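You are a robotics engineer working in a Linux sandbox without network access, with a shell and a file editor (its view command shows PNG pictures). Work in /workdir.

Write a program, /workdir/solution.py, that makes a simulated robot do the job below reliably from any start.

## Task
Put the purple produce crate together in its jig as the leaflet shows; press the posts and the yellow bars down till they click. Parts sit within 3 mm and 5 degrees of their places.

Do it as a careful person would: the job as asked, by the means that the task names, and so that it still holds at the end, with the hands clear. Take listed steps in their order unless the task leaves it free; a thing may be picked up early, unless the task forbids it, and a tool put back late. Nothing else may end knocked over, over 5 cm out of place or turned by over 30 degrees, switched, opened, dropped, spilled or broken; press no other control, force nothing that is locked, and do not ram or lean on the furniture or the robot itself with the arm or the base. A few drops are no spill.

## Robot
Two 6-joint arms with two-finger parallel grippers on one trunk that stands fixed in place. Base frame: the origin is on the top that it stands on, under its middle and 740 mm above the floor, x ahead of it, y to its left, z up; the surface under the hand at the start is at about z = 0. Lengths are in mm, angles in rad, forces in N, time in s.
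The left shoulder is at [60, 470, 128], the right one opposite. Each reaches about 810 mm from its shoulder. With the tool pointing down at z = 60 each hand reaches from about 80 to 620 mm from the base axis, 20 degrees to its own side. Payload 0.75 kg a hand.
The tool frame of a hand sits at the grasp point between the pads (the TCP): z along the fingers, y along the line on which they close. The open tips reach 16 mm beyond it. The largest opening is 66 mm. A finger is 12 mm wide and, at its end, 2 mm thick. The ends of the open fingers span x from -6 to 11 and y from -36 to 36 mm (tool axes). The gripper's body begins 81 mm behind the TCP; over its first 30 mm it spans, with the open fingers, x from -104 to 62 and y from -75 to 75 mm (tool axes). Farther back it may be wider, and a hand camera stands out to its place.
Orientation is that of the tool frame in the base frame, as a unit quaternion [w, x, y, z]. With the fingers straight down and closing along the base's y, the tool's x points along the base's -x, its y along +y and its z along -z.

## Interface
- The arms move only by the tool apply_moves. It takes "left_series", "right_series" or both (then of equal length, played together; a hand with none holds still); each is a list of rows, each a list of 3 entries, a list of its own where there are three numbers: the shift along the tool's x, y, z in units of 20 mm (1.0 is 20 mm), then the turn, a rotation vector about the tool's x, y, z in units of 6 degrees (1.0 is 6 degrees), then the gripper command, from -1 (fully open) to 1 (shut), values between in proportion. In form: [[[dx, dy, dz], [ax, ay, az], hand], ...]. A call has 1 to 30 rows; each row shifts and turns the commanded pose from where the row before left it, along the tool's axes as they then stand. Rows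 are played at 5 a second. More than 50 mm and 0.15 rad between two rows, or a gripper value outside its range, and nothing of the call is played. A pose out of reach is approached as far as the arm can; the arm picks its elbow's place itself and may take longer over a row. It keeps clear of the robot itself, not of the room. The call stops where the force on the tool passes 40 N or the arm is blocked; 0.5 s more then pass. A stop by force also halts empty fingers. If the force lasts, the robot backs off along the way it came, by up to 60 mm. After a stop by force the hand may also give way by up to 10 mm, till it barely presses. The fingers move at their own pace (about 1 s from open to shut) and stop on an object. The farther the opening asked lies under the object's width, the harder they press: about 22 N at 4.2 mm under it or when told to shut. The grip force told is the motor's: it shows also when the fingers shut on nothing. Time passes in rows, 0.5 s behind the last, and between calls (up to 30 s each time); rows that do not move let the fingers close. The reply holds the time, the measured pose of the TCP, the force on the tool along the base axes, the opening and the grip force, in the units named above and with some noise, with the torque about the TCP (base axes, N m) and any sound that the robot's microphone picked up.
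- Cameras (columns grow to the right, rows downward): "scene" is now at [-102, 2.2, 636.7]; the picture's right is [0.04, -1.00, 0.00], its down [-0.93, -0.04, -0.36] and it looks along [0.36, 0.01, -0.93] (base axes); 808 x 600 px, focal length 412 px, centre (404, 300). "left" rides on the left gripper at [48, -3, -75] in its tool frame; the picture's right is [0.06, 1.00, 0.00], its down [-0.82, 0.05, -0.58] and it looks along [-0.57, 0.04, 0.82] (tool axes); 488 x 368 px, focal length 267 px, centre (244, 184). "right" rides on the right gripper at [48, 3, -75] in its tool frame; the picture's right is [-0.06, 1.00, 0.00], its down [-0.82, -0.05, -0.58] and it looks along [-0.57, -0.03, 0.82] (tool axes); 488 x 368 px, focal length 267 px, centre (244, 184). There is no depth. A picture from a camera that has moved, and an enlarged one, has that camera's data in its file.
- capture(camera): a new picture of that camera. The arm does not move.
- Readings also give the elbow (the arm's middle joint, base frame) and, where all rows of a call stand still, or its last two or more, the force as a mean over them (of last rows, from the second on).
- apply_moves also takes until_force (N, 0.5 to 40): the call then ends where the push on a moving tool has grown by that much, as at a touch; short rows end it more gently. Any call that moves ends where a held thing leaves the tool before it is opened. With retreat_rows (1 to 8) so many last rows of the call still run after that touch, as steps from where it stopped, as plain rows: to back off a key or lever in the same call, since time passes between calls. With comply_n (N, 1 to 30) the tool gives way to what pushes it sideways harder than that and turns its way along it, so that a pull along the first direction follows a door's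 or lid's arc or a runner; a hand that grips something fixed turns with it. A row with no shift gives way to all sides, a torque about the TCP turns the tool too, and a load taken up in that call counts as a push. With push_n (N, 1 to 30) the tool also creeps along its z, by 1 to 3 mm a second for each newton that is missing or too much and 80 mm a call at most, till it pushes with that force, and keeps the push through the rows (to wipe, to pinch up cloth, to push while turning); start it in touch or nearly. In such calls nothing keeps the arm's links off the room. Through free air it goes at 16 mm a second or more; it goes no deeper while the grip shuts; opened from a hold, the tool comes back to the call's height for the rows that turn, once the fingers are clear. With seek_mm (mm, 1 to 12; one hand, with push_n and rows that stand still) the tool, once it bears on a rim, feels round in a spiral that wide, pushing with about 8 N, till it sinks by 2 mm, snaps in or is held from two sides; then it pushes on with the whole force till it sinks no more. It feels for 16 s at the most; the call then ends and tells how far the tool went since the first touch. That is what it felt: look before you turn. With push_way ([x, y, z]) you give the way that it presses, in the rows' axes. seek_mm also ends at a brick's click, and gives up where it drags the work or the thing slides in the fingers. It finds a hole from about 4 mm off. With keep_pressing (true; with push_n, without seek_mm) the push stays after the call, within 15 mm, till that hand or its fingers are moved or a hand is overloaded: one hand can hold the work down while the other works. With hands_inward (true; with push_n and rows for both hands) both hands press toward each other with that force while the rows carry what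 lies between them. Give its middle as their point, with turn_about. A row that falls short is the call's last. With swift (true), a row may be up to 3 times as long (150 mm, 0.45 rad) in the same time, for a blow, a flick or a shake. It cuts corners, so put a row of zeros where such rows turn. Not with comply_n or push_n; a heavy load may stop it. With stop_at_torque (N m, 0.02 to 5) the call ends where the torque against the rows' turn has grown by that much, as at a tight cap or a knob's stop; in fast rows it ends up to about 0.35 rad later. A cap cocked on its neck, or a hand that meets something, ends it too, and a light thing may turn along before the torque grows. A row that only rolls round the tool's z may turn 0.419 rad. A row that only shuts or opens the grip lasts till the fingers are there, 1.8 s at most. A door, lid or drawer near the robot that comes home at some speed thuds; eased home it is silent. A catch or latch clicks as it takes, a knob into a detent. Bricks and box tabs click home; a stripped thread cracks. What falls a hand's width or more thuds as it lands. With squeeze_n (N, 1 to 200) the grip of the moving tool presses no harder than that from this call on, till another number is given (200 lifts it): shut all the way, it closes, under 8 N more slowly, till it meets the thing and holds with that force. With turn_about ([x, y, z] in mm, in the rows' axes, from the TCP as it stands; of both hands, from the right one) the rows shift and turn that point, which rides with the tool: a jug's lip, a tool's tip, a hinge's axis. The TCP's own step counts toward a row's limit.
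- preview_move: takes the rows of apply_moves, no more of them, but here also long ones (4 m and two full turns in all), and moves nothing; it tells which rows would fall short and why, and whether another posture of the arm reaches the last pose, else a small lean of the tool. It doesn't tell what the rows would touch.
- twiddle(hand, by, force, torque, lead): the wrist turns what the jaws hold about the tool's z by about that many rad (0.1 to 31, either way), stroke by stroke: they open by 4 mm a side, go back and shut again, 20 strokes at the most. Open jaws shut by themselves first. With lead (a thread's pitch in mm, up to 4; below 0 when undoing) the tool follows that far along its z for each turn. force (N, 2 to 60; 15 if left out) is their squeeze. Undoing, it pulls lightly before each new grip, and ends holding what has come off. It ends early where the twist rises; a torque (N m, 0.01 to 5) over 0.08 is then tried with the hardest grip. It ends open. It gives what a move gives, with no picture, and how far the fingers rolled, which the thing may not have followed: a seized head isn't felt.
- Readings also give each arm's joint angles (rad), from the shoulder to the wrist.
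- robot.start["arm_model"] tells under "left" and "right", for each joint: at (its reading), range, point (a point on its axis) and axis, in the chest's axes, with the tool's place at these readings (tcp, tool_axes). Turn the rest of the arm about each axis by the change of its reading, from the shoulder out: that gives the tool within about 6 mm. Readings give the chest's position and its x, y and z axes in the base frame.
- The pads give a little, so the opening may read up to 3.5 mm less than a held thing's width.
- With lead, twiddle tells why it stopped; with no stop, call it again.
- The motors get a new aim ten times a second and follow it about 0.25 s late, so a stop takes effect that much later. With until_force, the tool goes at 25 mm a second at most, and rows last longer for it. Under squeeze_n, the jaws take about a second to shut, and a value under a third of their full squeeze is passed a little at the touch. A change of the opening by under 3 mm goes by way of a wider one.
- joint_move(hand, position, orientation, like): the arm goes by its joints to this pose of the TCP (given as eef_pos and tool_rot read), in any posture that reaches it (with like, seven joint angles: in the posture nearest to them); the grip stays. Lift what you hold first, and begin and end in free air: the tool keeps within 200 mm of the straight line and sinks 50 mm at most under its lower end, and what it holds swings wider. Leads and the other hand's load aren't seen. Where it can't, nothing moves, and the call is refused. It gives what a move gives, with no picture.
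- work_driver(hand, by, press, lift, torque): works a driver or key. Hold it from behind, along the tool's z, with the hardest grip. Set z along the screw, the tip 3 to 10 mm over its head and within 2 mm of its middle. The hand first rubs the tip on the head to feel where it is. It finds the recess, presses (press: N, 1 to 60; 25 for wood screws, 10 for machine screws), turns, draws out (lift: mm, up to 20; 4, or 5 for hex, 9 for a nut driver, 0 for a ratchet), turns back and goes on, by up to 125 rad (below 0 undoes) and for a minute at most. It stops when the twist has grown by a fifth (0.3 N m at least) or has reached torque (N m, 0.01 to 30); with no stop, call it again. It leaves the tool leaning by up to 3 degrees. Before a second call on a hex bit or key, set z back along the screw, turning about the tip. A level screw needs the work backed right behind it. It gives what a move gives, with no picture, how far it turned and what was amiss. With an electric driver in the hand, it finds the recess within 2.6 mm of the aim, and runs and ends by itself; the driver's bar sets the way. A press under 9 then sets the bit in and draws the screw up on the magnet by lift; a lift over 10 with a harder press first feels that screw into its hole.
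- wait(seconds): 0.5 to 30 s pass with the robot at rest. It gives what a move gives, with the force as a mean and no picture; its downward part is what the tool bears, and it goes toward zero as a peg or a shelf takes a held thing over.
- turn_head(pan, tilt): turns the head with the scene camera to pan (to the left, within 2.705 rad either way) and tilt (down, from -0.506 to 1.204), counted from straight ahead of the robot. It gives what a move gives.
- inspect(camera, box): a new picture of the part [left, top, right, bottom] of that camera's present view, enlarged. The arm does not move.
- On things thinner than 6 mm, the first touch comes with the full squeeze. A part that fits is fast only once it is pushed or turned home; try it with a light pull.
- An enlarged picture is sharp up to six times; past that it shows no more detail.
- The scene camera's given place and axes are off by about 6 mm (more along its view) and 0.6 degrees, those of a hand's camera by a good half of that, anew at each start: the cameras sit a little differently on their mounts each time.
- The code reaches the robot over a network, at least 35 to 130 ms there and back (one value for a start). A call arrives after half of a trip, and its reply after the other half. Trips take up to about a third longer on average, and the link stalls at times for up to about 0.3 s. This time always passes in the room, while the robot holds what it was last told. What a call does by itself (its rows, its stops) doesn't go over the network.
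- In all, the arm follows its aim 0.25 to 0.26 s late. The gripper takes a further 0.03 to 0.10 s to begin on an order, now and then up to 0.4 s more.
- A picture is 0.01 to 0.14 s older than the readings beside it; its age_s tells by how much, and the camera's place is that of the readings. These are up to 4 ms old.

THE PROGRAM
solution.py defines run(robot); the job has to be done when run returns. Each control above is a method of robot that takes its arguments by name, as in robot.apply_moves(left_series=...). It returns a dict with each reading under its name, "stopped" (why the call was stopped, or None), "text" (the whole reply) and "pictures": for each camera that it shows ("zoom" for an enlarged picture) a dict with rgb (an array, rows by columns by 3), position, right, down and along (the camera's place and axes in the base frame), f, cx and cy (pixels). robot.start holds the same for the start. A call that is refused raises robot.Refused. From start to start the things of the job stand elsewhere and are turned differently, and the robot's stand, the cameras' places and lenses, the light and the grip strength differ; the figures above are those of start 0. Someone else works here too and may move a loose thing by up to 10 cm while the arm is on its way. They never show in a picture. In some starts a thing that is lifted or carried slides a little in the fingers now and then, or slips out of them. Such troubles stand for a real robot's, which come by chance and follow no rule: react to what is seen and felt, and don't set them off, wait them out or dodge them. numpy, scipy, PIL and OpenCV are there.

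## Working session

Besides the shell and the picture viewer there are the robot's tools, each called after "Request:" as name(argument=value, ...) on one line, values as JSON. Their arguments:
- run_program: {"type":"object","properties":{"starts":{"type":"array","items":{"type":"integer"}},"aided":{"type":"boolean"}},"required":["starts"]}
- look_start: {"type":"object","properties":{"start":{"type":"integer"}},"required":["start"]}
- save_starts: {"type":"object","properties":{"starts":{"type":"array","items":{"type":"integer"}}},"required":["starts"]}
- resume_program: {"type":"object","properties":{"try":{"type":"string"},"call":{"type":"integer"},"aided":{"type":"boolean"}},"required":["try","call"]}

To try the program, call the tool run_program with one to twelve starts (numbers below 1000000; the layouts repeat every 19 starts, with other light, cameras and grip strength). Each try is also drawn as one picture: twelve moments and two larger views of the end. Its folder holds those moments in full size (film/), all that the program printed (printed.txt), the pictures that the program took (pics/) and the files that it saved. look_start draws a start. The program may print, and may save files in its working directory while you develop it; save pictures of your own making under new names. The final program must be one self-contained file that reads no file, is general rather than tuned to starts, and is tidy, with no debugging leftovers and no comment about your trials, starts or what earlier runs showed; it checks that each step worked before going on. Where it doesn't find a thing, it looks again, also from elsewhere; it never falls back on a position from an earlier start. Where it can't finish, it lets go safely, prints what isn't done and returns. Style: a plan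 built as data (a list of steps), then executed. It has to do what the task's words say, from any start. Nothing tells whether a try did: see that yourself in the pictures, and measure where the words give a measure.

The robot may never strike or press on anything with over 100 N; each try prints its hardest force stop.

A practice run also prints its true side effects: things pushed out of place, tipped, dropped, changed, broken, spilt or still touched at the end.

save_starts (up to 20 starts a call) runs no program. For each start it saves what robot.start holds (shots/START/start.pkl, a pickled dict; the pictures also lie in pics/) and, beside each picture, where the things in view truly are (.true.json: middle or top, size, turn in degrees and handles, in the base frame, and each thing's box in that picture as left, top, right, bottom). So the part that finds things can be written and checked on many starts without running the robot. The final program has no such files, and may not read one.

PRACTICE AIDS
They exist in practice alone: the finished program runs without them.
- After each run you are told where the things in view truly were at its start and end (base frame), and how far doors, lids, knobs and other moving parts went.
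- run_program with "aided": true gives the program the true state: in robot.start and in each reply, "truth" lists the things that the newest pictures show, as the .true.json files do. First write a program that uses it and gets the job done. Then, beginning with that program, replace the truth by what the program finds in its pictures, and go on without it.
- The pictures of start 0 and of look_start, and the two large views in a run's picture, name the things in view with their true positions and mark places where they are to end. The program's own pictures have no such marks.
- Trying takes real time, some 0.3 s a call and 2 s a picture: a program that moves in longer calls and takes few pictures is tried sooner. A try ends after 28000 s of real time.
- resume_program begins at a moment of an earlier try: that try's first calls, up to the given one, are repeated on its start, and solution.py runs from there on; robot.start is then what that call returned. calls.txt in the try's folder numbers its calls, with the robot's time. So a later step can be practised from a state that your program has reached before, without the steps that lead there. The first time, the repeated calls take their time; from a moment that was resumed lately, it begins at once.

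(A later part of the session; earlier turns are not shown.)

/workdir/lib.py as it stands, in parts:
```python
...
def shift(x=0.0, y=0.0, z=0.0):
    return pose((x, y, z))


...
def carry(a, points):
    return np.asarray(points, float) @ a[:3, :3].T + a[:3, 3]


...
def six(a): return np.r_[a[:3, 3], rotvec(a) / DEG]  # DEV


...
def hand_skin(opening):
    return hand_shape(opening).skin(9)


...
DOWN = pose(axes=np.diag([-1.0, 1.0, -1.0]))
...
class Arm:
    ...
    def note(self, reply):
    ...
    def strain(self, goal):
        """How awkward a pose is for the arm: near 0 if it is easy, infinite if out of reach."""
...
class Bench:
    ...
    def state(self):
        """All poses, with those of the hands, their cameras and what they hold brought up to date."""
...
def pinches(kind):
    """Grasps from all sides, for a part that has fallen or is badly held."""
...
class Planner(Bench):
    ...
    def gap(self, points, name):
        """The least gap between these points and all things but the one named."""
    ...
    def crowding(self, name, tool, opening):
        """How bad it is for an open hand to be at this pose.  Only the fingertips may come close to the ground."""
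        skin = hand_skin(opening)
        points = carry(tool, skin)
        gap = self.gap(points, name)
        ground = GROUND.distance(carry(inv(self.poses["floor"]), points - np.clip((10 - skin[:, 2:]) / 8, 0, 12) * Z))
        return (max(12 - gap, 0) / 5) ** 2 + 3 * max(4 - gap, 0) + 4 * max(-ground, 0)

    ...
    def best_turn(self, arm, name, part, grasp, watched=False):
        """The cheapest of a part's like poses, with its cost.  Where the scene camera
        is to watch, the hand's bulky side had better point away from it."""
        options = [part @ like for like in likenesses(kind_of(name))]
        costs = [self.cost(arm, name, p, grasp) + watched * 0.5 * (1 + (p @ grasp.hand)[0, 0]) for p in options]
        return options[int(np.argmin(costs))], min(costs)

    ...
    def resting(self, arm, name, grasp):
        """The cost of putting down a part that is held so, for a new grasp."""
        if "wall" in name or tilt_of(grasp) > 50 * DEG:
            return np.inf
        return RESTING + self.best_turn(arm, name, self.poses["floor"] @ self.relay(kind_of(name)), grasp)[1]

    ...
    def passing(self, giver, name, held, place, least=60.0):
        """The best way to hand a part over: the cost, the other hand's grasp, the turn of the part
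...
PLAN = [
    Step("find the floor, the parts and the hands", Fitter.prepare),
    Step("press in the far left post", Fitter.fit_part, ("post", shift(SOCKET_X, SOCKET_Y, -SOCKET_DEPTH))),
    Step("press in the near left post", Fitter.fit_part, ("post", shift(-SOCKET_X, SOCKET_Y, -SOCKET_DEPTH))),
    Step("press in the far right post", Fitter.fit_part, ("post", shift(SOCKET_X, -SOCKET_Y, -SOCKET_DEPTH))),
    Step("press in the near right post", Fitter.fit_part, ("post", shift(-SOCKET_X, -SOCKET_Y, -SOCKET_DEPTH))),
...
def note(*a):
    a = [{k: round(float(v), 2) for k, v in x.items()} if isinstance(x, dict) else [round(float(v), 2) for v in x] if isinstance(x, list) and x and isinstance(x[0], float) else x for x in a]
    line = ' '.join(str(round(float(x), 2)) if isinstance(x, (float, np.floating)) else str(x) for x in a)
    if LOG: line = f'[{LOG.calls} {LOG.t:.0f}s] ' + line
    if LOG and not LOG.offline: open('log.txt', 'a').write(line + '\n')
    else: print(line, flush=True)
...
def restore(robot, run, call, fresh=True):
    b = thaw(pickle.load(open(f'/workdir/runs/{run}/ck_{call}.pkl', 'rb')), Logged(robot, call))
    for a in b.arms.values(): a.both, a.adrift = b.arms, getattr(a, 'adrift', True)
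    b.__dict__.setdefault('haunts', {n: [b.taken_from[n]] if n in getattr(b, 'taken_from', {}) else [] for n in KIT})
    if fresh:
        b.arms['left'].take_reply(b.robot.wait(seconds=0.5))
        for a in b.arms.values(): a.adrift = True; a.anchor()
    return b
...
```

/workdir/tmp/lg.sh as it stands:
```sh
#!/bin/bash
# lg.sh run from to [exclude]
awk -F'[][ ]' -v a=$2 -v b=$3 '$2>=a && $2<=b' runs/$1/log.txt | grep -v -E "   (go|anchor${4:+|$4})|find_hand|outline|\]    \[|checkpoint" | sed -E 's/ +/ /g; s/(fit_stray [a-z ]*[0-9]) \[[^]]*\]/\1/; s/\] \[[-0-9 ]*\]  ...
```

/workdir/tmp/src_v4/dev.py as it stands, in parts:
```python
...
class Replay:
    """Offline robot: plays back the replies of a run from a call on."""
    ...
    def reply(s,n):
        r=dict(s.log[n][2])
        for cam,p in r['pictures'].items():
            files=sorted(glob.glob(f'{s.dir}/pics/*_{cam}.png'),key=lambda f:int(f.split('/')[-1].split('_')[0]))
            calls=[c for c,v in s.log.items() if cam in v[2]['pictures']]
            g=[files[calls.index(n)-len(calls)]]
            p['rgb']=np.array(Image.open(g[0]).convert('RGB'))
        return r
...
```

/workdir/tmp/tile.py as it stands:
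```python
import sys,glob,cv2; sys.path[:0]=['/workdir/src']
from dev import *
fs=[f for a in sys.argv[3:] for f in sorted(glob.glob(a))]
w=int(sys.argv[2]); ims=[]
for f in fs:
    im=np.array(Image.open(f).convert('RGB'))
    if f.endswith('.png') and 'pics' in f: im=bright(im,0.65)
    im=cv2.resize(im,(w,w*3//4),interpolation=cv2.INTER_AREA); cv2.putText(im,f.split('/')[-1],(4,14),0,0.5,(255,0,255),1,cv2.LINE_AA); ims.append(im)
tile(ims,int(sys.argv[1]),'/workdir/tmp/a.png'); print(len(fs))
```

View /workdir/tmp/a.png

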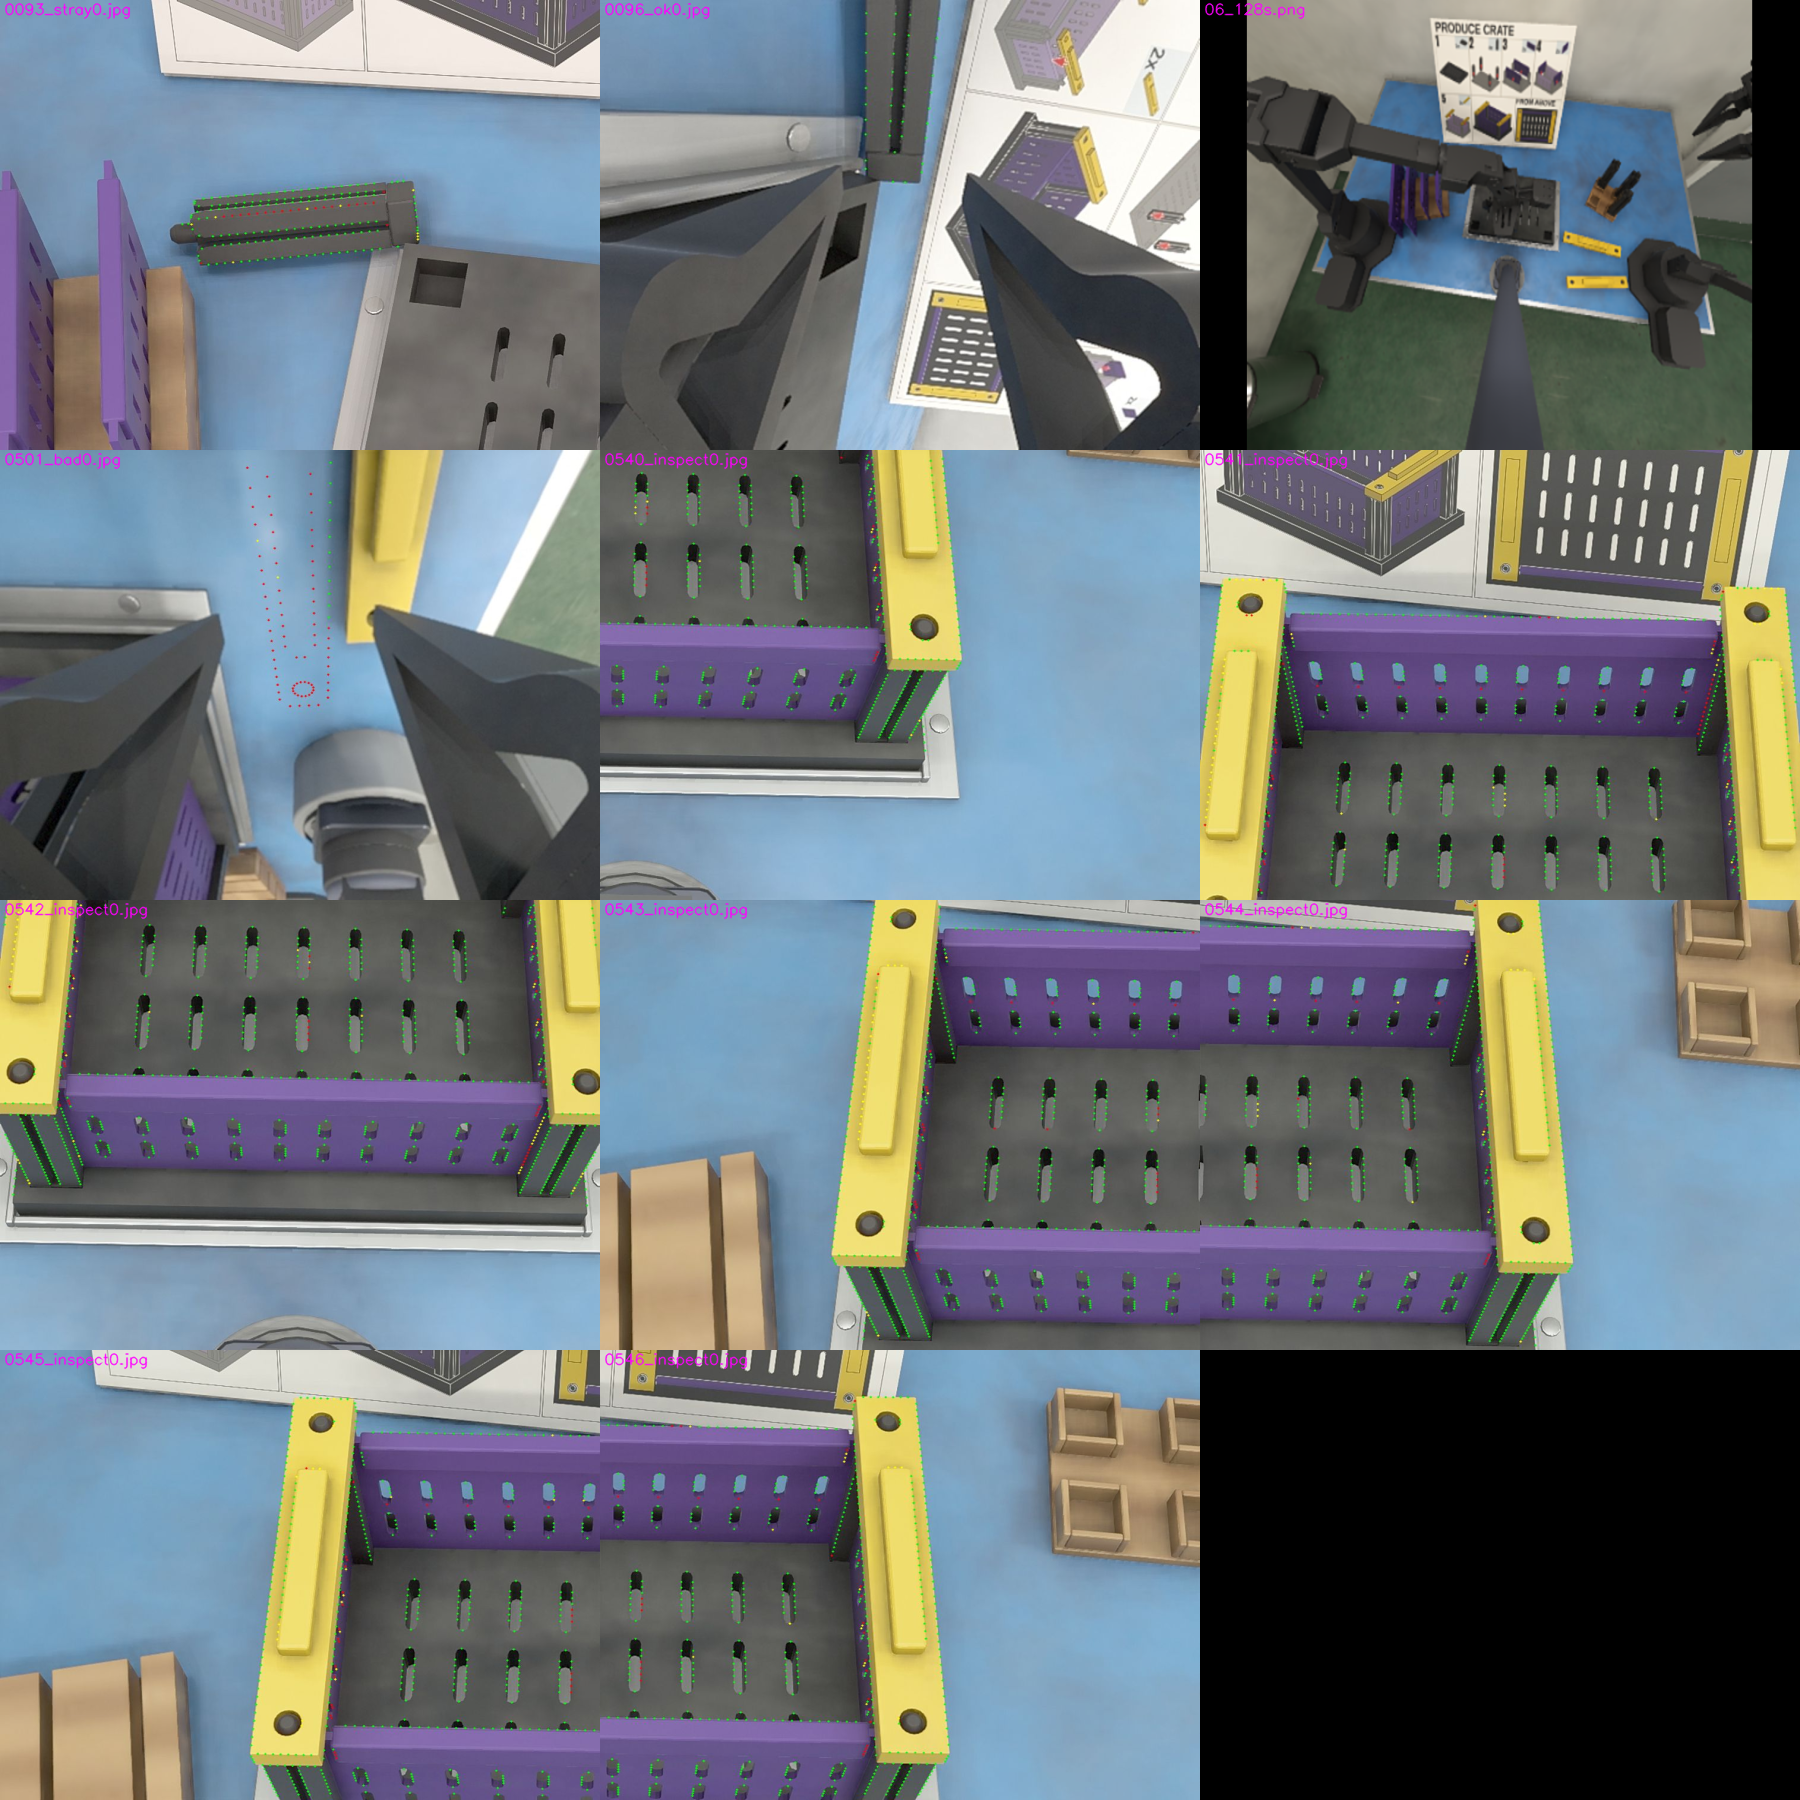

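```bash
cd /workdir; ls runs/027_start2/film; cat > tmp/t33.py <<'EOF'
import sys; sys.path[:0]=['/workdir','/workdir/src']
import lib, dev
from lib import *
run='027_start2'; r=dev.Replay(run,104); b=restore(r,run,104,False)
name='post 2'; print(six(b.poses[name]))
arm=b.arms['left']
for c in (96,97,98,109):
    arm.note(r.reply(c)); print(c,six(arm.tool),arm.force,arm.reply['left_torque'],arm.reply['left_elbow'],arm.angles)
b.state()
out=[]
for g in pinches('post'):
    p,c=b.best_turn(arm,name,b.poses[name],g)
    if c<80: out.append((c+g.cost,g,p))
for c,g,p in sorted(out,key=lambda o:o[0])[:8]:
    t=p@g.hand; pts=carry(t,hand_skin(g.opening))
    print(round(c,1),six(g.hand@shift(z=16)@DOWN),'strain',round(arm.strain(t),1),'gap',round(b.gap(pts,name),1),'crowd',round(b.crowding(name,t,g.opening),1), 'pass', b.passing(arm,name,g,PLAN[1].arguments[1],24)[0], b.resting(arm,name,g))
EOF
python3 tmp/t33.py; python3 tmp/tile.py 3 600 $(ls runs/027_start2/film/* | sed -n '8,10p')
```

```text
00_0s.png
01_14s.png
02_32s.png
03_53s.png
04_76s.png
05_101s.png
06_128s.png
07_161s.png
08_224s.png
09_279s.png
10_363s.png
11_442s.png
[ 322.89  136.54   16.08  -16.98 -107.76 -100.78]
3Traceback (most recent call last):
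  File "/workdir/tmp/t33.py", line 8, in <module>
    arm.note(r.reply(c)); print(c,six(arm.tool),arm.force,arm.reply['left_torque'],arm.reply['left_elbow'],arm.angles)
    ~~~~~~~~^^^^^^^^^^^^
  File "/workdir/lib.py", line 782, in note
    w, x, y, z = reply[self.side + "_tool_rot"]
                 ~~~~~^^^^^^^^^^^^^^^^^^^^^^^^^
KeyError: 'left_tool_rot'
```

View /workdir/tmp/a.png

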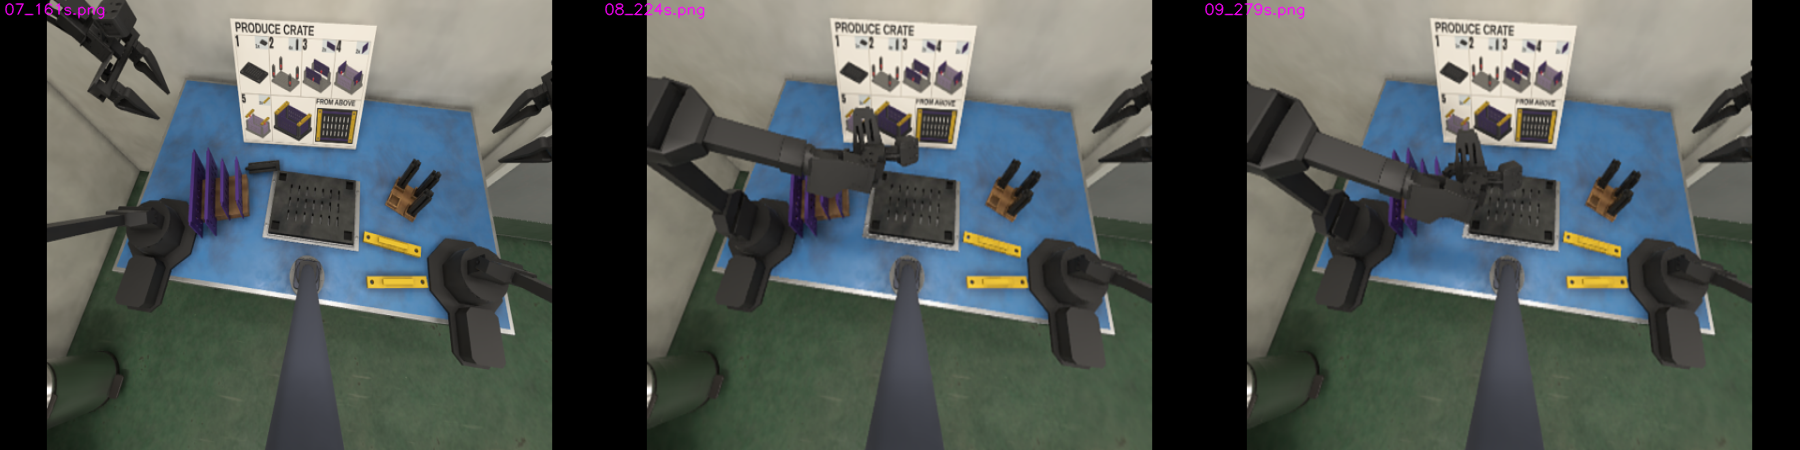

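```bash
cd /workdir; sed -i 's/for c in (96,97,98,109)/for c in (95,97,98,109)/' tmp/t33.py; python3 tmp/t33.py
```

```text
[ 322.89  136.54   16.08  -16.98 -107.76 -100.78]
95 [265.53 141.92  52.51  81.52 104.27  58.97] [ 0.3 -2.6  2.2] [0.08, 0.0, 0.07] [75.2, 297.7, 379.2] [ 1.48  0.41  1.99 -1.08  1.25  0.83]
97 [269.63 138.57  50.37  82.34 102.92  58.37] [-7.5  3.7 15.5] [-0.31, 1.52, -0.7] [74.4, 296.1, 380.3] [ 1.48  0.41  2.   -1.11  1.23  0.83]
98 [276.06 130.4   51.64  83.44  99.81  56.48] [0.4 1.5 1.5] [-0.08, 0.07, -0.04] [79.7, 295.1, 380.5] [ 1.47  0.41  2.   -1.16  1.19  0.84]
109 [272.43 142.3   49.38  82.09 103.92  58.49] [-6.8  5.1 16.9] [-0.35, 1.64, -0.68] [77.6, 298.5, 378.8] [ 1.47  0.41  2.   -1.1   1.22  0.83]
53.0 [-3.  0. 46.  0. 90.  0.] strain 1.0 gap 9.6 crowd 50.8 pass 16.265361286721983 inf
53.0 [-3.  0. 32.  0. 90.  0.] strain 1.0 gap 20.8 crowd 50.6 pass 14.307819688193034 inf
53.5 [-3.  0. 18.  0. 90.  0.] strain 1.0 gap 24.3 crowd 50.6 pass 12.887538305359415 inf
62.4 [-8.  0. 46.  0. 90.  0.] strain 1.1 gap 9.8 crowd 61.2 pass 16.403251425722324 inf
62.5 [-8.  0. 32.  0. 90.  0.] strain 1.0 gap 19.1 crowd 61.1 pass 14.427188271851145 inf
63.0 [-8.  0. 18.  0. 90.  0.] strain 1.0 gap 19.4 crowd 61.1 pass 12.936403784671512 inf
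76.3 [ -2.9    0.    60.78   0.   105.     0.  ] strain 0.7 gap 21.2 crowd 74.6 pass 17.978976850975727 inf
76.4 [ -2.9    0.    46.78   0.   105.     0.  ] strain 0.7 gap 28.2 crowd 74.6 pass 15.776876457840682 inf
```

```bash
cd /workdir; tmp/lg.sh 027_start8 106 119 'glide|settle' | cut -c1-200; tmp/lg.sh 027_start8 284 290 | cut -c1-130; tmp/lg.sh 027_start8 453 500 'settle' | cut -c1-130;  tmp/lg.sh 027_start8 581 594 'glide|settle'| cut -c1-130; S=runs/027_start8/show; python3 tmp/tile.py 3 600 $S/0119_stray0.jpg $S/0453_stray0.jpg $S/0476_stray0.jpg $S/0581_stray0.jpg $S/0594_bad[01].jpg
```

```text
[107 199s] stock {'post 1': 0.13, 'post 2': 0.25, 'post 3': 0.85}
[108 199s] find_holder block [0.4, 0.41, 0.41, 0.41] {'post 1': 0.17, 'post 2': 0.23, 'post 3': 0.82} [ 211.65 -322.41 -0.01 -0. -0. 92.07]
[109 199s] find_holder block [0.21, 0.21, 0.22, 0.21] {'post 1': 0.14, 'post 2': 0.23, 'post 3': 0.31} [416.9 -57.04 0. 0. 0. -30.54]
[110 199s] find_holder block [0.14, 0.16, 0.16, 0.16] {'post 1': 0.07, 'post 2': 0.22, 'post 3': 0.2} [121.91 246.12 0. -0. 0. -87.43]
[110 199s] NOT IN STOCK {'post 1': 0.0, 'post 2': 0.0, 'post 3': 0.0}
[111 199s] rested post 1 {'post 1': 0.16} [ 0.48 1.25 -0. -0. 0. 0.92]
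[119 205s] fit_stray post 1 0.66 [ 183.24 -314.95 64.88 27.81 0.2 0.5 ]
[119 205s] best_way post 1 right 7.57 [ 4. 0. 39.07 0. -30. 0. ] 24
[284 503s] clasp long wall 2 9.1 miss [-0.11 0.1 -0.02 -0.13 0.03 0.14]
[284 503s] way_out [ 0. 0. 0. -0. 0. -0.]
[285 506s] glide [-0.4 -0.13 1.21] [ 0.15 -0.33 0.11] F[ 0.5 0.5 -5.6]
[286 507s] said stopped in row 4 (left hand): the held thing left the tool; the commanded pose is now the measured one
[286 507s] TROUBLE slide in the near long wall long wall 2 slipped out of the left hand
[286 507s] #### STEP draw the hands back
[287 508s] LOST long wall 2 0.0
[453 789s] fit_stray short wall 2 0.73 [202.75 -76.41 60.95 130.09 45.84 18.09]
[453 789s] best_way short wall 2 left 38.28 [ 2.12 0. 12.12 -0. -135. -0. ] 4
[456 819s] aim_at short wall 2 {'short wall 2': 0.78} tool [-0.26 0.76 -0.43 -0.04 -0.08 -0.07] part [ 0.11 -0.2 0.06 0.01 0.03 0.
[457 820s] glide [ 8.46 -12.79 -3.2 ] [1.58 0.36 1.7 ] F[-6.9 9.4 14.7]
[458 823s] glide [ -8.24 -17.7 -8.79] [ 2.38 -0.8 1.83] F[3.8 2.6 9.6]
[459 823s] aim_at short wall 2 {'short wall 2': 0.37} tool [ 0.11 0.05 0.03 -0.04 0.01 -0.07] part [-0.04 -0.02 0.02 0.27 -0.03 0.
[460 825s] TROUBLE slide in the right short wall something is in the left hand's way
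[460 825s] #### STEP draw the hands back
[467 841s] #### STEP slide in the right short wall
[468 841s] rested short wall 2 {'short wall 2': 0.08} [ 0.05 0.02 0. 0.19 -0.04 -0.07]
[476 843s] fit_stray short wall 2 0.62 [203.33 -61.4 26.95 78. 47.35 49.21]
[476 843s] best_way short wall 2 right 46.31 [-46.5 2. 85. -90. -0. -0. ] 18
[479 863s] aim_at short wall 2 {'short wall 2': 0.84} tool [-0.33 0.58 0.62 -0.03 -0.01 0.03] part [-0.13 0.26 0.24 -0.19 0.11 -0.
[480 865s] glide [-0.46 0.29 -0.8 ] [-0.23 0.19 0.32] F[1. 0.1 2.3]
[481 867s] glide [-0.46 1.93 -0.49] [-0.34 0.1 0.08] F[0.1 0.6 2.2]
[482 867s] aim_at short wall 2 {'short wall 2': 0.8} tool [-0.23 0.2 0.32 0.01 -0.01 0.01] part [-0.09 0.13 0.08 -0.12 -0.03 -0.09
[485 873s] glide [-0.49 1.1 -2.19] [-0.14 -0.16 0.04] F[-0.2 -1.1 5.4]
[486 874s] clasp short wall 2 17.1 miss [-0.36 0.89 0.23 -0.1 -0. 0.04]
[486 874s] way_out [-8.15 -0.31 5.59 -0.08 14.98 0.71]
[487 875s] glide [ 0.59 -0.61 2.65] [ 0.28 0.69 -0.01] F[ 0.8 0.4 -5.1]
[488 877s] glide [ 7.97 6.11 -2.52] [-2.54 1.16 8.62] F[-21.2 -30.3 10.1]
[489 880s] said heard: pop
[489 880s] fetch right short wall 2 inf inf
[489 880s] passing 22.83 [15. 0. 71.53 0. 26. 0. ] at [166.7 -44.22 194.75 35.46 63.59 153.72]
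[493 890s] measure short wall 2 [0.76, 0.76, 0.76, 0.43] hold [ 1.07 -0.06 -0.1 1.19 -0.29 -2.26] tool [ 0.75 -0.71 0.99 0.06 0.1 
[498 897s] measure short wall 2 [0.84, 0.84, 0.84, 0.5] hold [-0.08 -0.03 -0.02 0.35 0.01 -0.34] tool [ 0.82 -0.03 0.5 0.06 -0.05 
[499 901s] glide [ 1.23 -1.45 0.11] [ 0.6 0.13 -0.25] F[ 0.8 -0.5 4.1]
[581 1041s] fit_stray bar 2 0.64 [ 43.2 -232.65 11.79 120.13 131.63 8.48]
[581 1041s] best_way bar 2 right 10.38 [ -47.93 0. 13.73 -0. -165. -0. ] 28
[584 1081s] aim_at bar 2 {'bar 2': 0.47} tool [-0.11 -0.37 0.17 0.05 -0.01 -0.04] part [ 0.02 0.15 -0.08 -0. -0.07 0.07]
[587 1085s] aim_at bar 2 {'bar 2': 0.4} tool [ 0.02 -0.19 -0.07 0.01 0.01 -0.02] part [ 0. 0.08 0.03 -0. 0. 0.03]
[589 1088s] clasp bar 2 26.7 miss [-0.26 0.06 1.72 0.1 -0.04 0.3 ]
[589 1088s] way_out [ 0. 0. 0. 0. -0. -0.]
[590 1091s] fetch right bar 2 inf inf
[590 1091s] passing 9.83 [ 0. 0. 3.57 -25.05 0. 178.25] at [205.56 -16.19 275.41 -56.98 98.99 39.77]
[594 1097s] measure bar 2 [0.37, 0.37, 0.37, 0.56] hold [ 0.83 0.02 -2.08 -0.05 0.7 -1.13] tool [ 0.85 0.18 -1.09 0.01 0.14 -0.07]
[594 1097s] TROUBLE press on the left bar bar 2 is not seen in the hand
[594 1097s] #### STEP draw the hands back
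6
```

View /workdir/tmp/a.png

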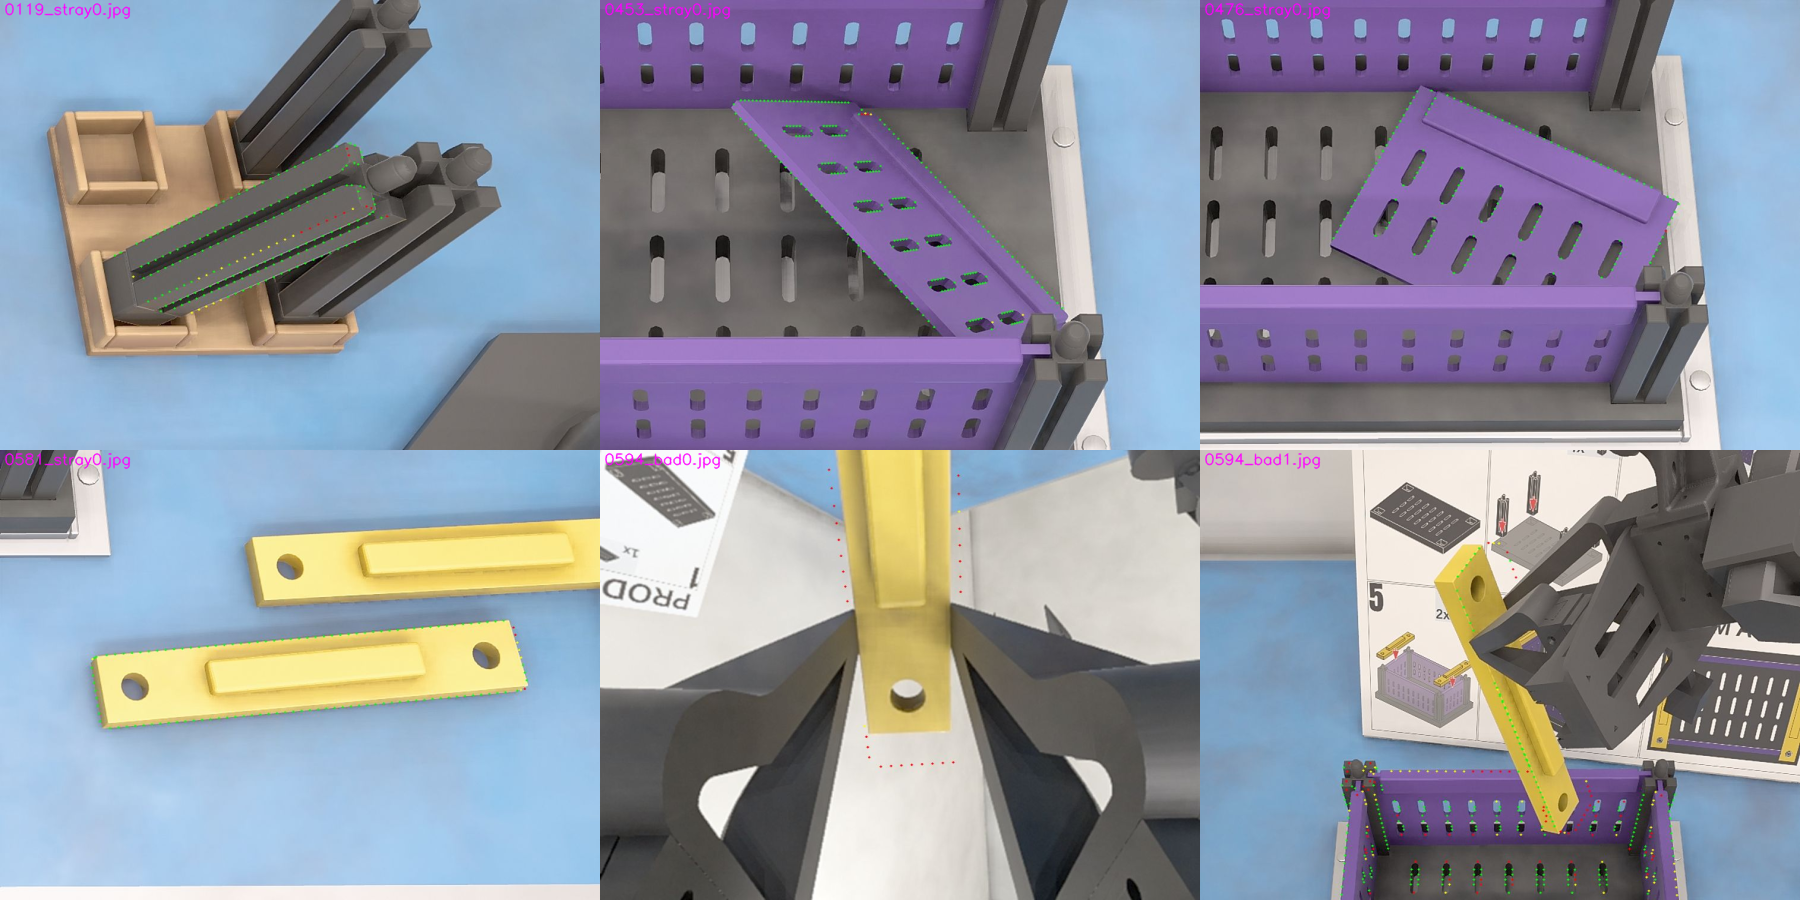

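```bash
cd /workdir; ls; wc -l src/*.py; cat build.sh; ls runs | tail -20; cat tmp/ed.py
```

```text
build.sh
lib.py
pics
runs
shots
solution.py
src
start0
strip.py
tmp
    92 src/a_geom.py
   223 src/b_shapes.py
   384 src/c_fit.py
   337 src/d_arm.py
    70 src/dev.py
   362 src/e_eyes.py
   215 src/f_grasps.py
   215 src/g_skills.py
   236 src/h_fit.py
    71 src/harness.py
  2205 total
#!/bin/bash
cd /workdir; cat src/[a-z]_*.py src/harness.py > lib.py
if [ -n "$1" ]; then cat lib.py "$@" > solution.py; fi
018_start52
019_start52
020_start52
021_start52
022_start0
022_start1
022_start11
022_start16
022_start18
022_start4
023_start0
024_start0
025_start0
026_start0
027_start2
027_start3
027_start5
027_start6
027_start7
027_start8
def sub(path, old, new):
    s=open(path).read(); assert s.count(old)==1,(path,old,s.count(old)); open(path,'w').write(s.replace(old,new))
def cut(path, a, b, new):
    s=open(path).read(); assert s.count(a)==1,(path,a,s.count(a)); i=s.index(a); j=s.index(b,i) if b else len(s); open(path,'w').write(s[:i]+new+s[j:])
A,B,C,D,E,F,G,H=('/workdir/src/'+n for n in ('a_geom.py','b_shapes.py','c_fit.py','d_arm.py','e_eyes.py','f_grasps.py','g_skills.py','h_fit.py'))
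```

```bash
cd /workdir; cat src/a_geom.py src/b_shapes.py
```

```text
"""Puts the produce crate together: four posts, four walls, two stacking bars.

Lengths are in mm and poses are 4 x 4 matrices.  The arms are soft and their
readings are off by degrees, so every part is measured in the pictures by
fitting its edges, and the hand is steered until the part is over its place.
"""
from collections import namedtuple
from functools import cache, lru_cache

import cv2
import numpy as np
from scipy.spatial.transform import Rotation

DEG = np.pi / 180


# ---------------------------------------------------------------- poses

def rot(vector):
    return cv2.Rodrigues(np.asarray(vector, float))[0]


def rotvec(matrix):
    return Rotation.from_matrix(matrix[:3, :3]).as_rotvec()


def pose(position=(0, 0, 0), axes=None):
    out = np.eye(4)
    out[:3, 3] = position
    if axes is not None:
        out[:3, :3] = axes
    return out


def shift(x=0.0, y=0.0, z=0.0):
    return pose((x, y, z))


def turn(x=0.0, y=0.0, z=0.0):
    return pose(axes=rot((x, y, z)))


def inv(a):
    return pose(-a[:3, :3].T @ a[:3, 3], a[:3, :3].T)


def carry(a, points):
    return np.asarray(points, float) @ a[:3, :3].T + a[:3, 3]


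def nudge(a, step):
    """The pose after a shift and a turn along its own axes."""
    return a @ pose(step[:3], rot(step[3:]))


def moves(steps):
    """Poses for many rows of shift and turn."""
    out = np.tile(np.eye(4), (len(steps), 1, 1))
    out[:, :3, :3] = Rotation.from_rotvec(steps[:, 3:]).as_matrix()
    out[:, :3, 3] = steps[:, :3]
    return out


def offset(a, b):
    """The shift and turn, along a's axes, that lead from a to b."""
    d = inv(a) @ b
    return np.r_[d[:3, 3], rotvec(d)]


def yaw_of(a):
    return np.arctan2(a[1, 0] - a[0, 1], a[0, 0] + a[1, 1])


def lean_of(a):
    return np.arccos(np.clip(a[2, 2], -1, 1))


def level(a, z):
    return shift(a[0, 3], a[1, 3], z) @ turn(z=yaw_of(a))


def lattice(xs, ys, zs):
    return np.array([(x, y, z) for x in xs for y in ys for z in zs], float)


def wrap(angle, period=2 * np.pi):
    return (angle + period / 2) % period - period / 2


np.set_printoptions(precision=2, suppress=True, linewidth=170)  # DEV
def six(a): return np.r_[a[:3, 3], rotvec(a) / DEG]  # DEV


# ---------------------------------------------------------------- shapes of the parts

NONE = (0.0, 0.0, 0.0)
X, Y, Z = np.eye(3)

FLOOR_TOP = 24.0
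SOCKET_X, SOCKET_Y, SOCKET_DEPTH = 75.0, 115.0, 14.0
POST_SHOULDER, POST_HEIGHT = 108.0, 122.0
WALL_HEIGHT = 94.0
BAR_THICKNESS = 12.0


def edge(start, end, dark=NONE, facing=NONE, also=NONE, bulge=NONE):
    """A straight edge.  `dark` points to its darker side, if that is known.  It
    counts only for an eye on the side `facing` (and `also`).  A rounded edge is
    given by its axis and by `bulge`, its radius pointing outward."""
    return start, end, dark, facing, also, bulge


def outline(start, end, one, other, radius=0.0):
    """The edge between two faces with these normals, when only one of them is seen."""
    one, other = np.array(one, float), np.array(other, float)
    inset, bulge = radius * (one + other), radius * (one + other) / np.sqrt(2)
    return [edge(start - inset, end - inset, NONE, s * one, -s * other, bulge) for s in (1, -1)]


def box_outline(low, high, radius=0.0):
    middle, half, edges = (np.array(low) + high) / 2, (np.array(high) - low) / 2, []
    for way, one, other in ((X, Y, Z), (Y, Z, X), (Z, X, Y)):
        for a, b in ((1, 1), (1, -1), (-1, 1), (-1, -1)):
            centre, run = middle + half * (a * one + b * other), way * (half - radius)
            edges += outline(centre - run, centre + run, a * one, b * other, radius)
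    return edges


def sides(x, y, half_x, half_y, z):
    """The sides of a level rectangle: from, to and the way inward."""
    corners = np.array([(x + a * half_x, y + b * half_y, z) for a, b in ((1, 1), (-1, 1), (-1, -1), (1, -1))], float)
    return [(corners[i - 1], corners[i], np.cross(Z, np.sign(corners[i] - corners[i - 1]))) for i in range(4)]


class Shape:
    """Edges to look for, and boxes that hide what lies behind them."""

    def __init__(self, edges=(), boxes=(), halo=1.0):
        self.edges = np.array(edges, float).reshape(-1, 6, 3)
        self.boxes = np.array(boxes, float).reshape(-1, 2, 3)
        self.halo = halo

    def corners(self):
        return lattice(*zip(self.boxes[:, 0].min(0), self.boxes[:, 1].max(0)))

    def middle(self):
        return self.corners().mean(0)

    def facets(self):
        """The faces of the box round it all, in small pieces: their middles (from the box's own) and their normals times their areas."""
        size, points, normals = np.ptp(self.corners(), axis=0), [], []
        counts = np.clip(np.round(size / 8), 1, 12).astype(int)
        steps = [(np.arange(n) + 0.5) * length / n - length / 2 for n, length in zip(counts, size)]
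        for axis in range(3):
            for sign in (1, -1):
                face = lattice(*steps[:axis], [sign * size[axis] / 2], *steps[axis + 1:])
                points += list(face)
                normals += [sign * np.eye(3)[axis] * size.min() / size[axis] / len(face)] * len(face)
        return np.float32(points), np.float32(normals)

    def skin(self, pitch):
        """Points all over the boxes."""
        points = []
        for low, high in self.boxes:
            grid = lattice(*[np.linspace(a, b, int((b - a) / pitch) + 2) for a, b in zip(low, high)])
            points.append(grid[np.any((grid == low) | (grid == high), 1)])
        return np.vstack(points)

    def distance(self, points):
        """How near the nearest of the points comes, up to 30; below zero if it is inside."""
        points = points[np.all((points > self.boxes[:, 0].min(0) - 30) & (points < self.boxes[:, 1].max(0) + 30), 1)]
        beyond = np.maximum(self.boxes[:, 0] - points[:, None], points[:, None] - self.boxes[:, 1])
        return (np.linalg.norm(np.maximum(beyond, 0), axis=2) + np.minimum(beyond.max(2), 0)).min(initial=30)

    def holds(self, points):
        """Which of the points are inside."""
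        return np.all((points[:, None] > self.boxes[:, 0]) & (points[:, None] < self.boxes[:, 1]), 2).any(1)

    def edge_points(self, eye, pitch):
        """Points along the edges, with each edge's direction and darker side."""
        edges = self.edges[np.all(np.einsum("nkj,nj->nk", self.edges[:, 3:5], eye - self.edges[:, 0]) >= 0, 1)]
        run = edges[:, 1] - edges[:, 0]
        length = np.linalg.norm(run, axis=1)
        out = np.cross(run, eye - edges[:, 0])
        out *= (np.sign(np.sum(out * edges[:, 5], 1)) * np.linalg.norm(edges[:, 5], axis=1)
                / (np.linalg.norm(out, axis=1) + 1e-9))[:, None]
        counts = np.maximum(np.round(length / pitch).astype(int), 1)
        index = np.repeat(np.arange(len(counts)), counts)
        share = (np.arange(len(index)) - np.repeat(np.cumsum(counts) - counts, counts) + 1) / (counts[index] + 1)
        return (edges[:, 0] + out)[index] + run[index] * share[:, None], (run / length[:, None])[index], edges[index, 2]


def floor_shape():
    """Origin in the middle of the top face, the long side along y."""
    edges = [edge(a, b, inward, inward) for a, b, inward in sides(0, 0, 95, 135, 0)]
    for x in (SOCKET_X, -SOCKET_X):
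        for y in (SOCKET_Y, -SOCKET_Y):
            edges += [edge(a, b, inward) for a, b, inward in sides(x, y, 12.5, 12.5, 0)]
    for x in (-40, 0, 40):
        for y in np.linspace(-80, 80, 7):
            for a, b, inward in sides(x, y, 12, 3, 0)[1::2] + sides(x, y, 14.8, 1, 0)[::2]:
                edges += [edge(a, b, inward, inward), edge(a, b, NONE, -inward)]
    return Shape(edges, [((-95, -135, -20), (95, 135, 0))])


def post_shape():
    """Origin under the foot.  Four ribs leave a groove in each face; a pin stands on top."""
    top, flare, groove, mouth = POST_SHOULDER, 103.0, 2.4, 4.4
    edges = [edge((0, 0, top + 1), (0, 0, top + 10), bulge=(s * 3.2, s * 3.2, 0)) for s in (1, -1)]
    boxes = [((-12, -12, 0), (12, 12, 14)), ((-6, -6, 0), (6, 6, top)), ((-4.5, -4.5, top), (4.5, 4.5, 121))]
    for quarter in range(4):
        axes = np.round(rot((0, 0, quarter * np.pi / 2)))
        face = [edge((12, 12, 15), (12, 12, top)), edge((12, -2, 14), (12, 2, 14), Z, X)]
        face += outline(np.array((12, -10.5, 0)), np.array((12, 10.5, 0)), X, -Z, 1.0)
        face += outline(np.array((12, 12, 1.5)), np.array((12, 12, 13)), X, Y, 1.0)
        for s in (1, -1):
            face += [edge((12, s * groove, 15), (12, s * groove, flare), -s * Y, X),
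                     edge((12, s * groove, flare), (12, s * mouth, top), -s * Y, X),
                     edge((12, s * mouth, top), (12, s * 12, top)), edge((12, s * mouth, top), (6, s * mouth, top), NONE, Z)]
        edges += list(np.array(face, float) @ axes.T)
        for box in (((groove, groove, 0), (12, 12, flare)), ((mouth, mouth, flare), (12, 12, top))):
            boxes.append(np.sort(np.array(box) @ axes.T, 0))
    return Shape(edges, boxes)


def wall_shape(half, columns):
    """Origin under the middle of the lower edge, the length along x.  A rail runs along the top."""
    plate, rail = ((-half, -2, 0), (half, 2, WALL_HEIGHT)), ((10 - half, -5, 76), (half - 10, 5, WALL_HEIGHT))
    edges = [e for e in box_outline(*plate) if min(e[0][2], e[1][2]) < WALL_HEIGHT or abs(e[1][0] - e[0][0]) < 1]
    edges += [e for e in box_outline(*rail, 1.0) if e[0][2] > 90 or abs(e[1][2] - e[0][2]) > 1]
    for s in (1, -1):
        for end in (1, -1):
            edges += outline(np.array((end * (half - 9), 2 * s, WALL_HEIGHT)), np.array((end * half, 2 * s, WALL_HEIGHT)), Z, s * Y)
        for x in np.linspace(17 - half, half - 17, columns):
            for z in (24.0, 53.0):
                for way, run, far in ((X, 7.5 * Z, 2.75), (-X, 7.5 * Z, 2.75), (Z, 0.7 * X, 10.35), (-Z, 0.7 * X, 10.35)):
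                    centre = np.array((x, 2 * s, z)) + way * far
                    edges += [edge(centre - run, centre + run, NONE, s * Y - 0.25 * way, way),
                              edge(centre - run, centre + run, NONE, s * Y + 0.25 * way, -way - 0.4 * s * Y)]
    return Shape(edges, [plate, rail])


def bar_shape():
    """Origin under the middle, the length along x, a hole near each end and a rib on top."""
    plate, rib = ((-89, -14, 0), (89, 14, BAR_THICKNESS)), ((-45, -7, BAR_THICKNESS), (45, 7, 20))
    edges = box_outline(*plate) + [edge(a, b, NONE, -inward - 0.25 * Z, Z) for a, b, inward in sides(0, 0, 89, 14, BAR_THICKNESS)]
    edges += [e for e in box_outline(*rib, 1.0) if min(e[0][2], e[1][2]) > 18]
    for x in (SOCKET_X, -SOCKET_X):
        rim = [(x + 5.95 * np.cos(a), 5.95 * np.sin(a), BAR_THICKNESS) for a in np.arange(17) * np.pi / 8]
        edges += [edge(a, b, NONE, Z) for a, b in zip(rim, rim[1:])]
    return Shape(edges, [plate, rib])


def fingers_shape(opening):
    """The fingers in the tool's frame, which has the middle of the fingertips at z = 16."""
    half, edges, boxes = opening / 2, [], []
    for s in (1, -1):
        edges += [edge((4.85, s * half, 16), (-4.85, s * half, 16), s * Y),
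                  edge((-4.85, s * half, 16), (-18.5, s * (half + 3.85), -20), s * Y),
                  edge((4.85, s * (half + 2.46), 16), (11.33, s * (half + 12.33), -12), -s * Y)]
        for low, high, wide, thick in ((6, 16, 7, 6), (-6, 6, 10, 10), (-18, -6, 14, 14), (-28, -18, 17, 17), (-40, -28, 19, 22), (-81, -40, 26, 32)):
            boxes.append(np.sort([(-wide, s * half, low), (wide, s * (half + thick), high)], 0))
    return Shape(edges, boxes, halo=1.5)


def hand_shape(opening):
    """The fingers with the gripper's body and its camera."""
    body = [((-110, -30, -150), (0, 30, -81)), ((-32, -78, -125), (28, 78, -81)), ((-40, -40, -250), (40, 40, -125)),
            ((53, -16, -100), (66, 16, -68)), ((25, -16, -125), (66, 16, -84))]
    return Shape(boxes=[*body, *fingers_shape(opening).boxes], halo=1.5)


@cache
def hand_skin(opening):
    return hand_shape(opening).skin(9)


FLOOR = floor_shape()
SHAPES = {"post": post_shape(), "long wall": wall_shape(108.5, 10), "short wall": wall_shape(68.5, 6), "bar": bar_shape()}
BLOCK = Shape(boxes=[((-50, -50, 0), (50, 50, 20))])
STAND = Shape(boxes=[((-60, -86, 0), (60, 86, 30))])
GROUND = Shape(boxes=[((-95, -135, -24), (95, 135, 0)), ((-101, -141, -24), (101, 141, -8)), ((-109, -149, -24), (109, 149, -20)),
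                      ((-900, -900, -200), (900, 900, -24))])  # the crate's floor, its jig and the table
FOREARM = Shape(boxes=[((-45, -45, -50), (45, 45, 340))])


# The kit: each part's kind, the holder that it comes in, and its place there.
KIT = {f"post {i + 1}": ("post", "block", shift(x, y, 6))
       for i, (x, y) in enumerate(((31, 31), (-31, 31), (-31, -31), (31, -31)))}
KIT.update({name: (name[:-2], "stand", shift(0, y, 8))
            for name, y in (("short wall 1", -66), ("short wall 2", -22), ("long wall 1", 22), ("long wall 2", 66))})
KIT.update({"bar 1": ("bar", None, None), "bar 2": ("bar", None, None)})


def kind_of(name):
    return KIT[name][0]


def shape_of(name):
    return {"floor": FLOOR, "block": BLOCK, "stand": STAND}.get(name) or SHAPES[kind_of(name)]


def colour_of(name):
    return {"post": "black", "floo": "black", "bar ": "yellow", "long": "purple", "shor": "purple"}.get(name[:4])


CLEAR = 146.0  # nothing on the table is this high, the leaflet aside
CARRY = {"post": 180, "long wall": 170, "short wall": 170, "bar": 185}  # height of a carried part's underside


def lifted(name, part):
    """A part's pose at carrying height, levelled if it is nearly upright."""
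    if lean_of(part) < 12 * DEG:
        return level(part, CARRY[kind_of(name)])
    return shift(z=CARRY[kind_of(name)] - carry(part, shape_of(name).corners())[:, 2].min()) @ part
```

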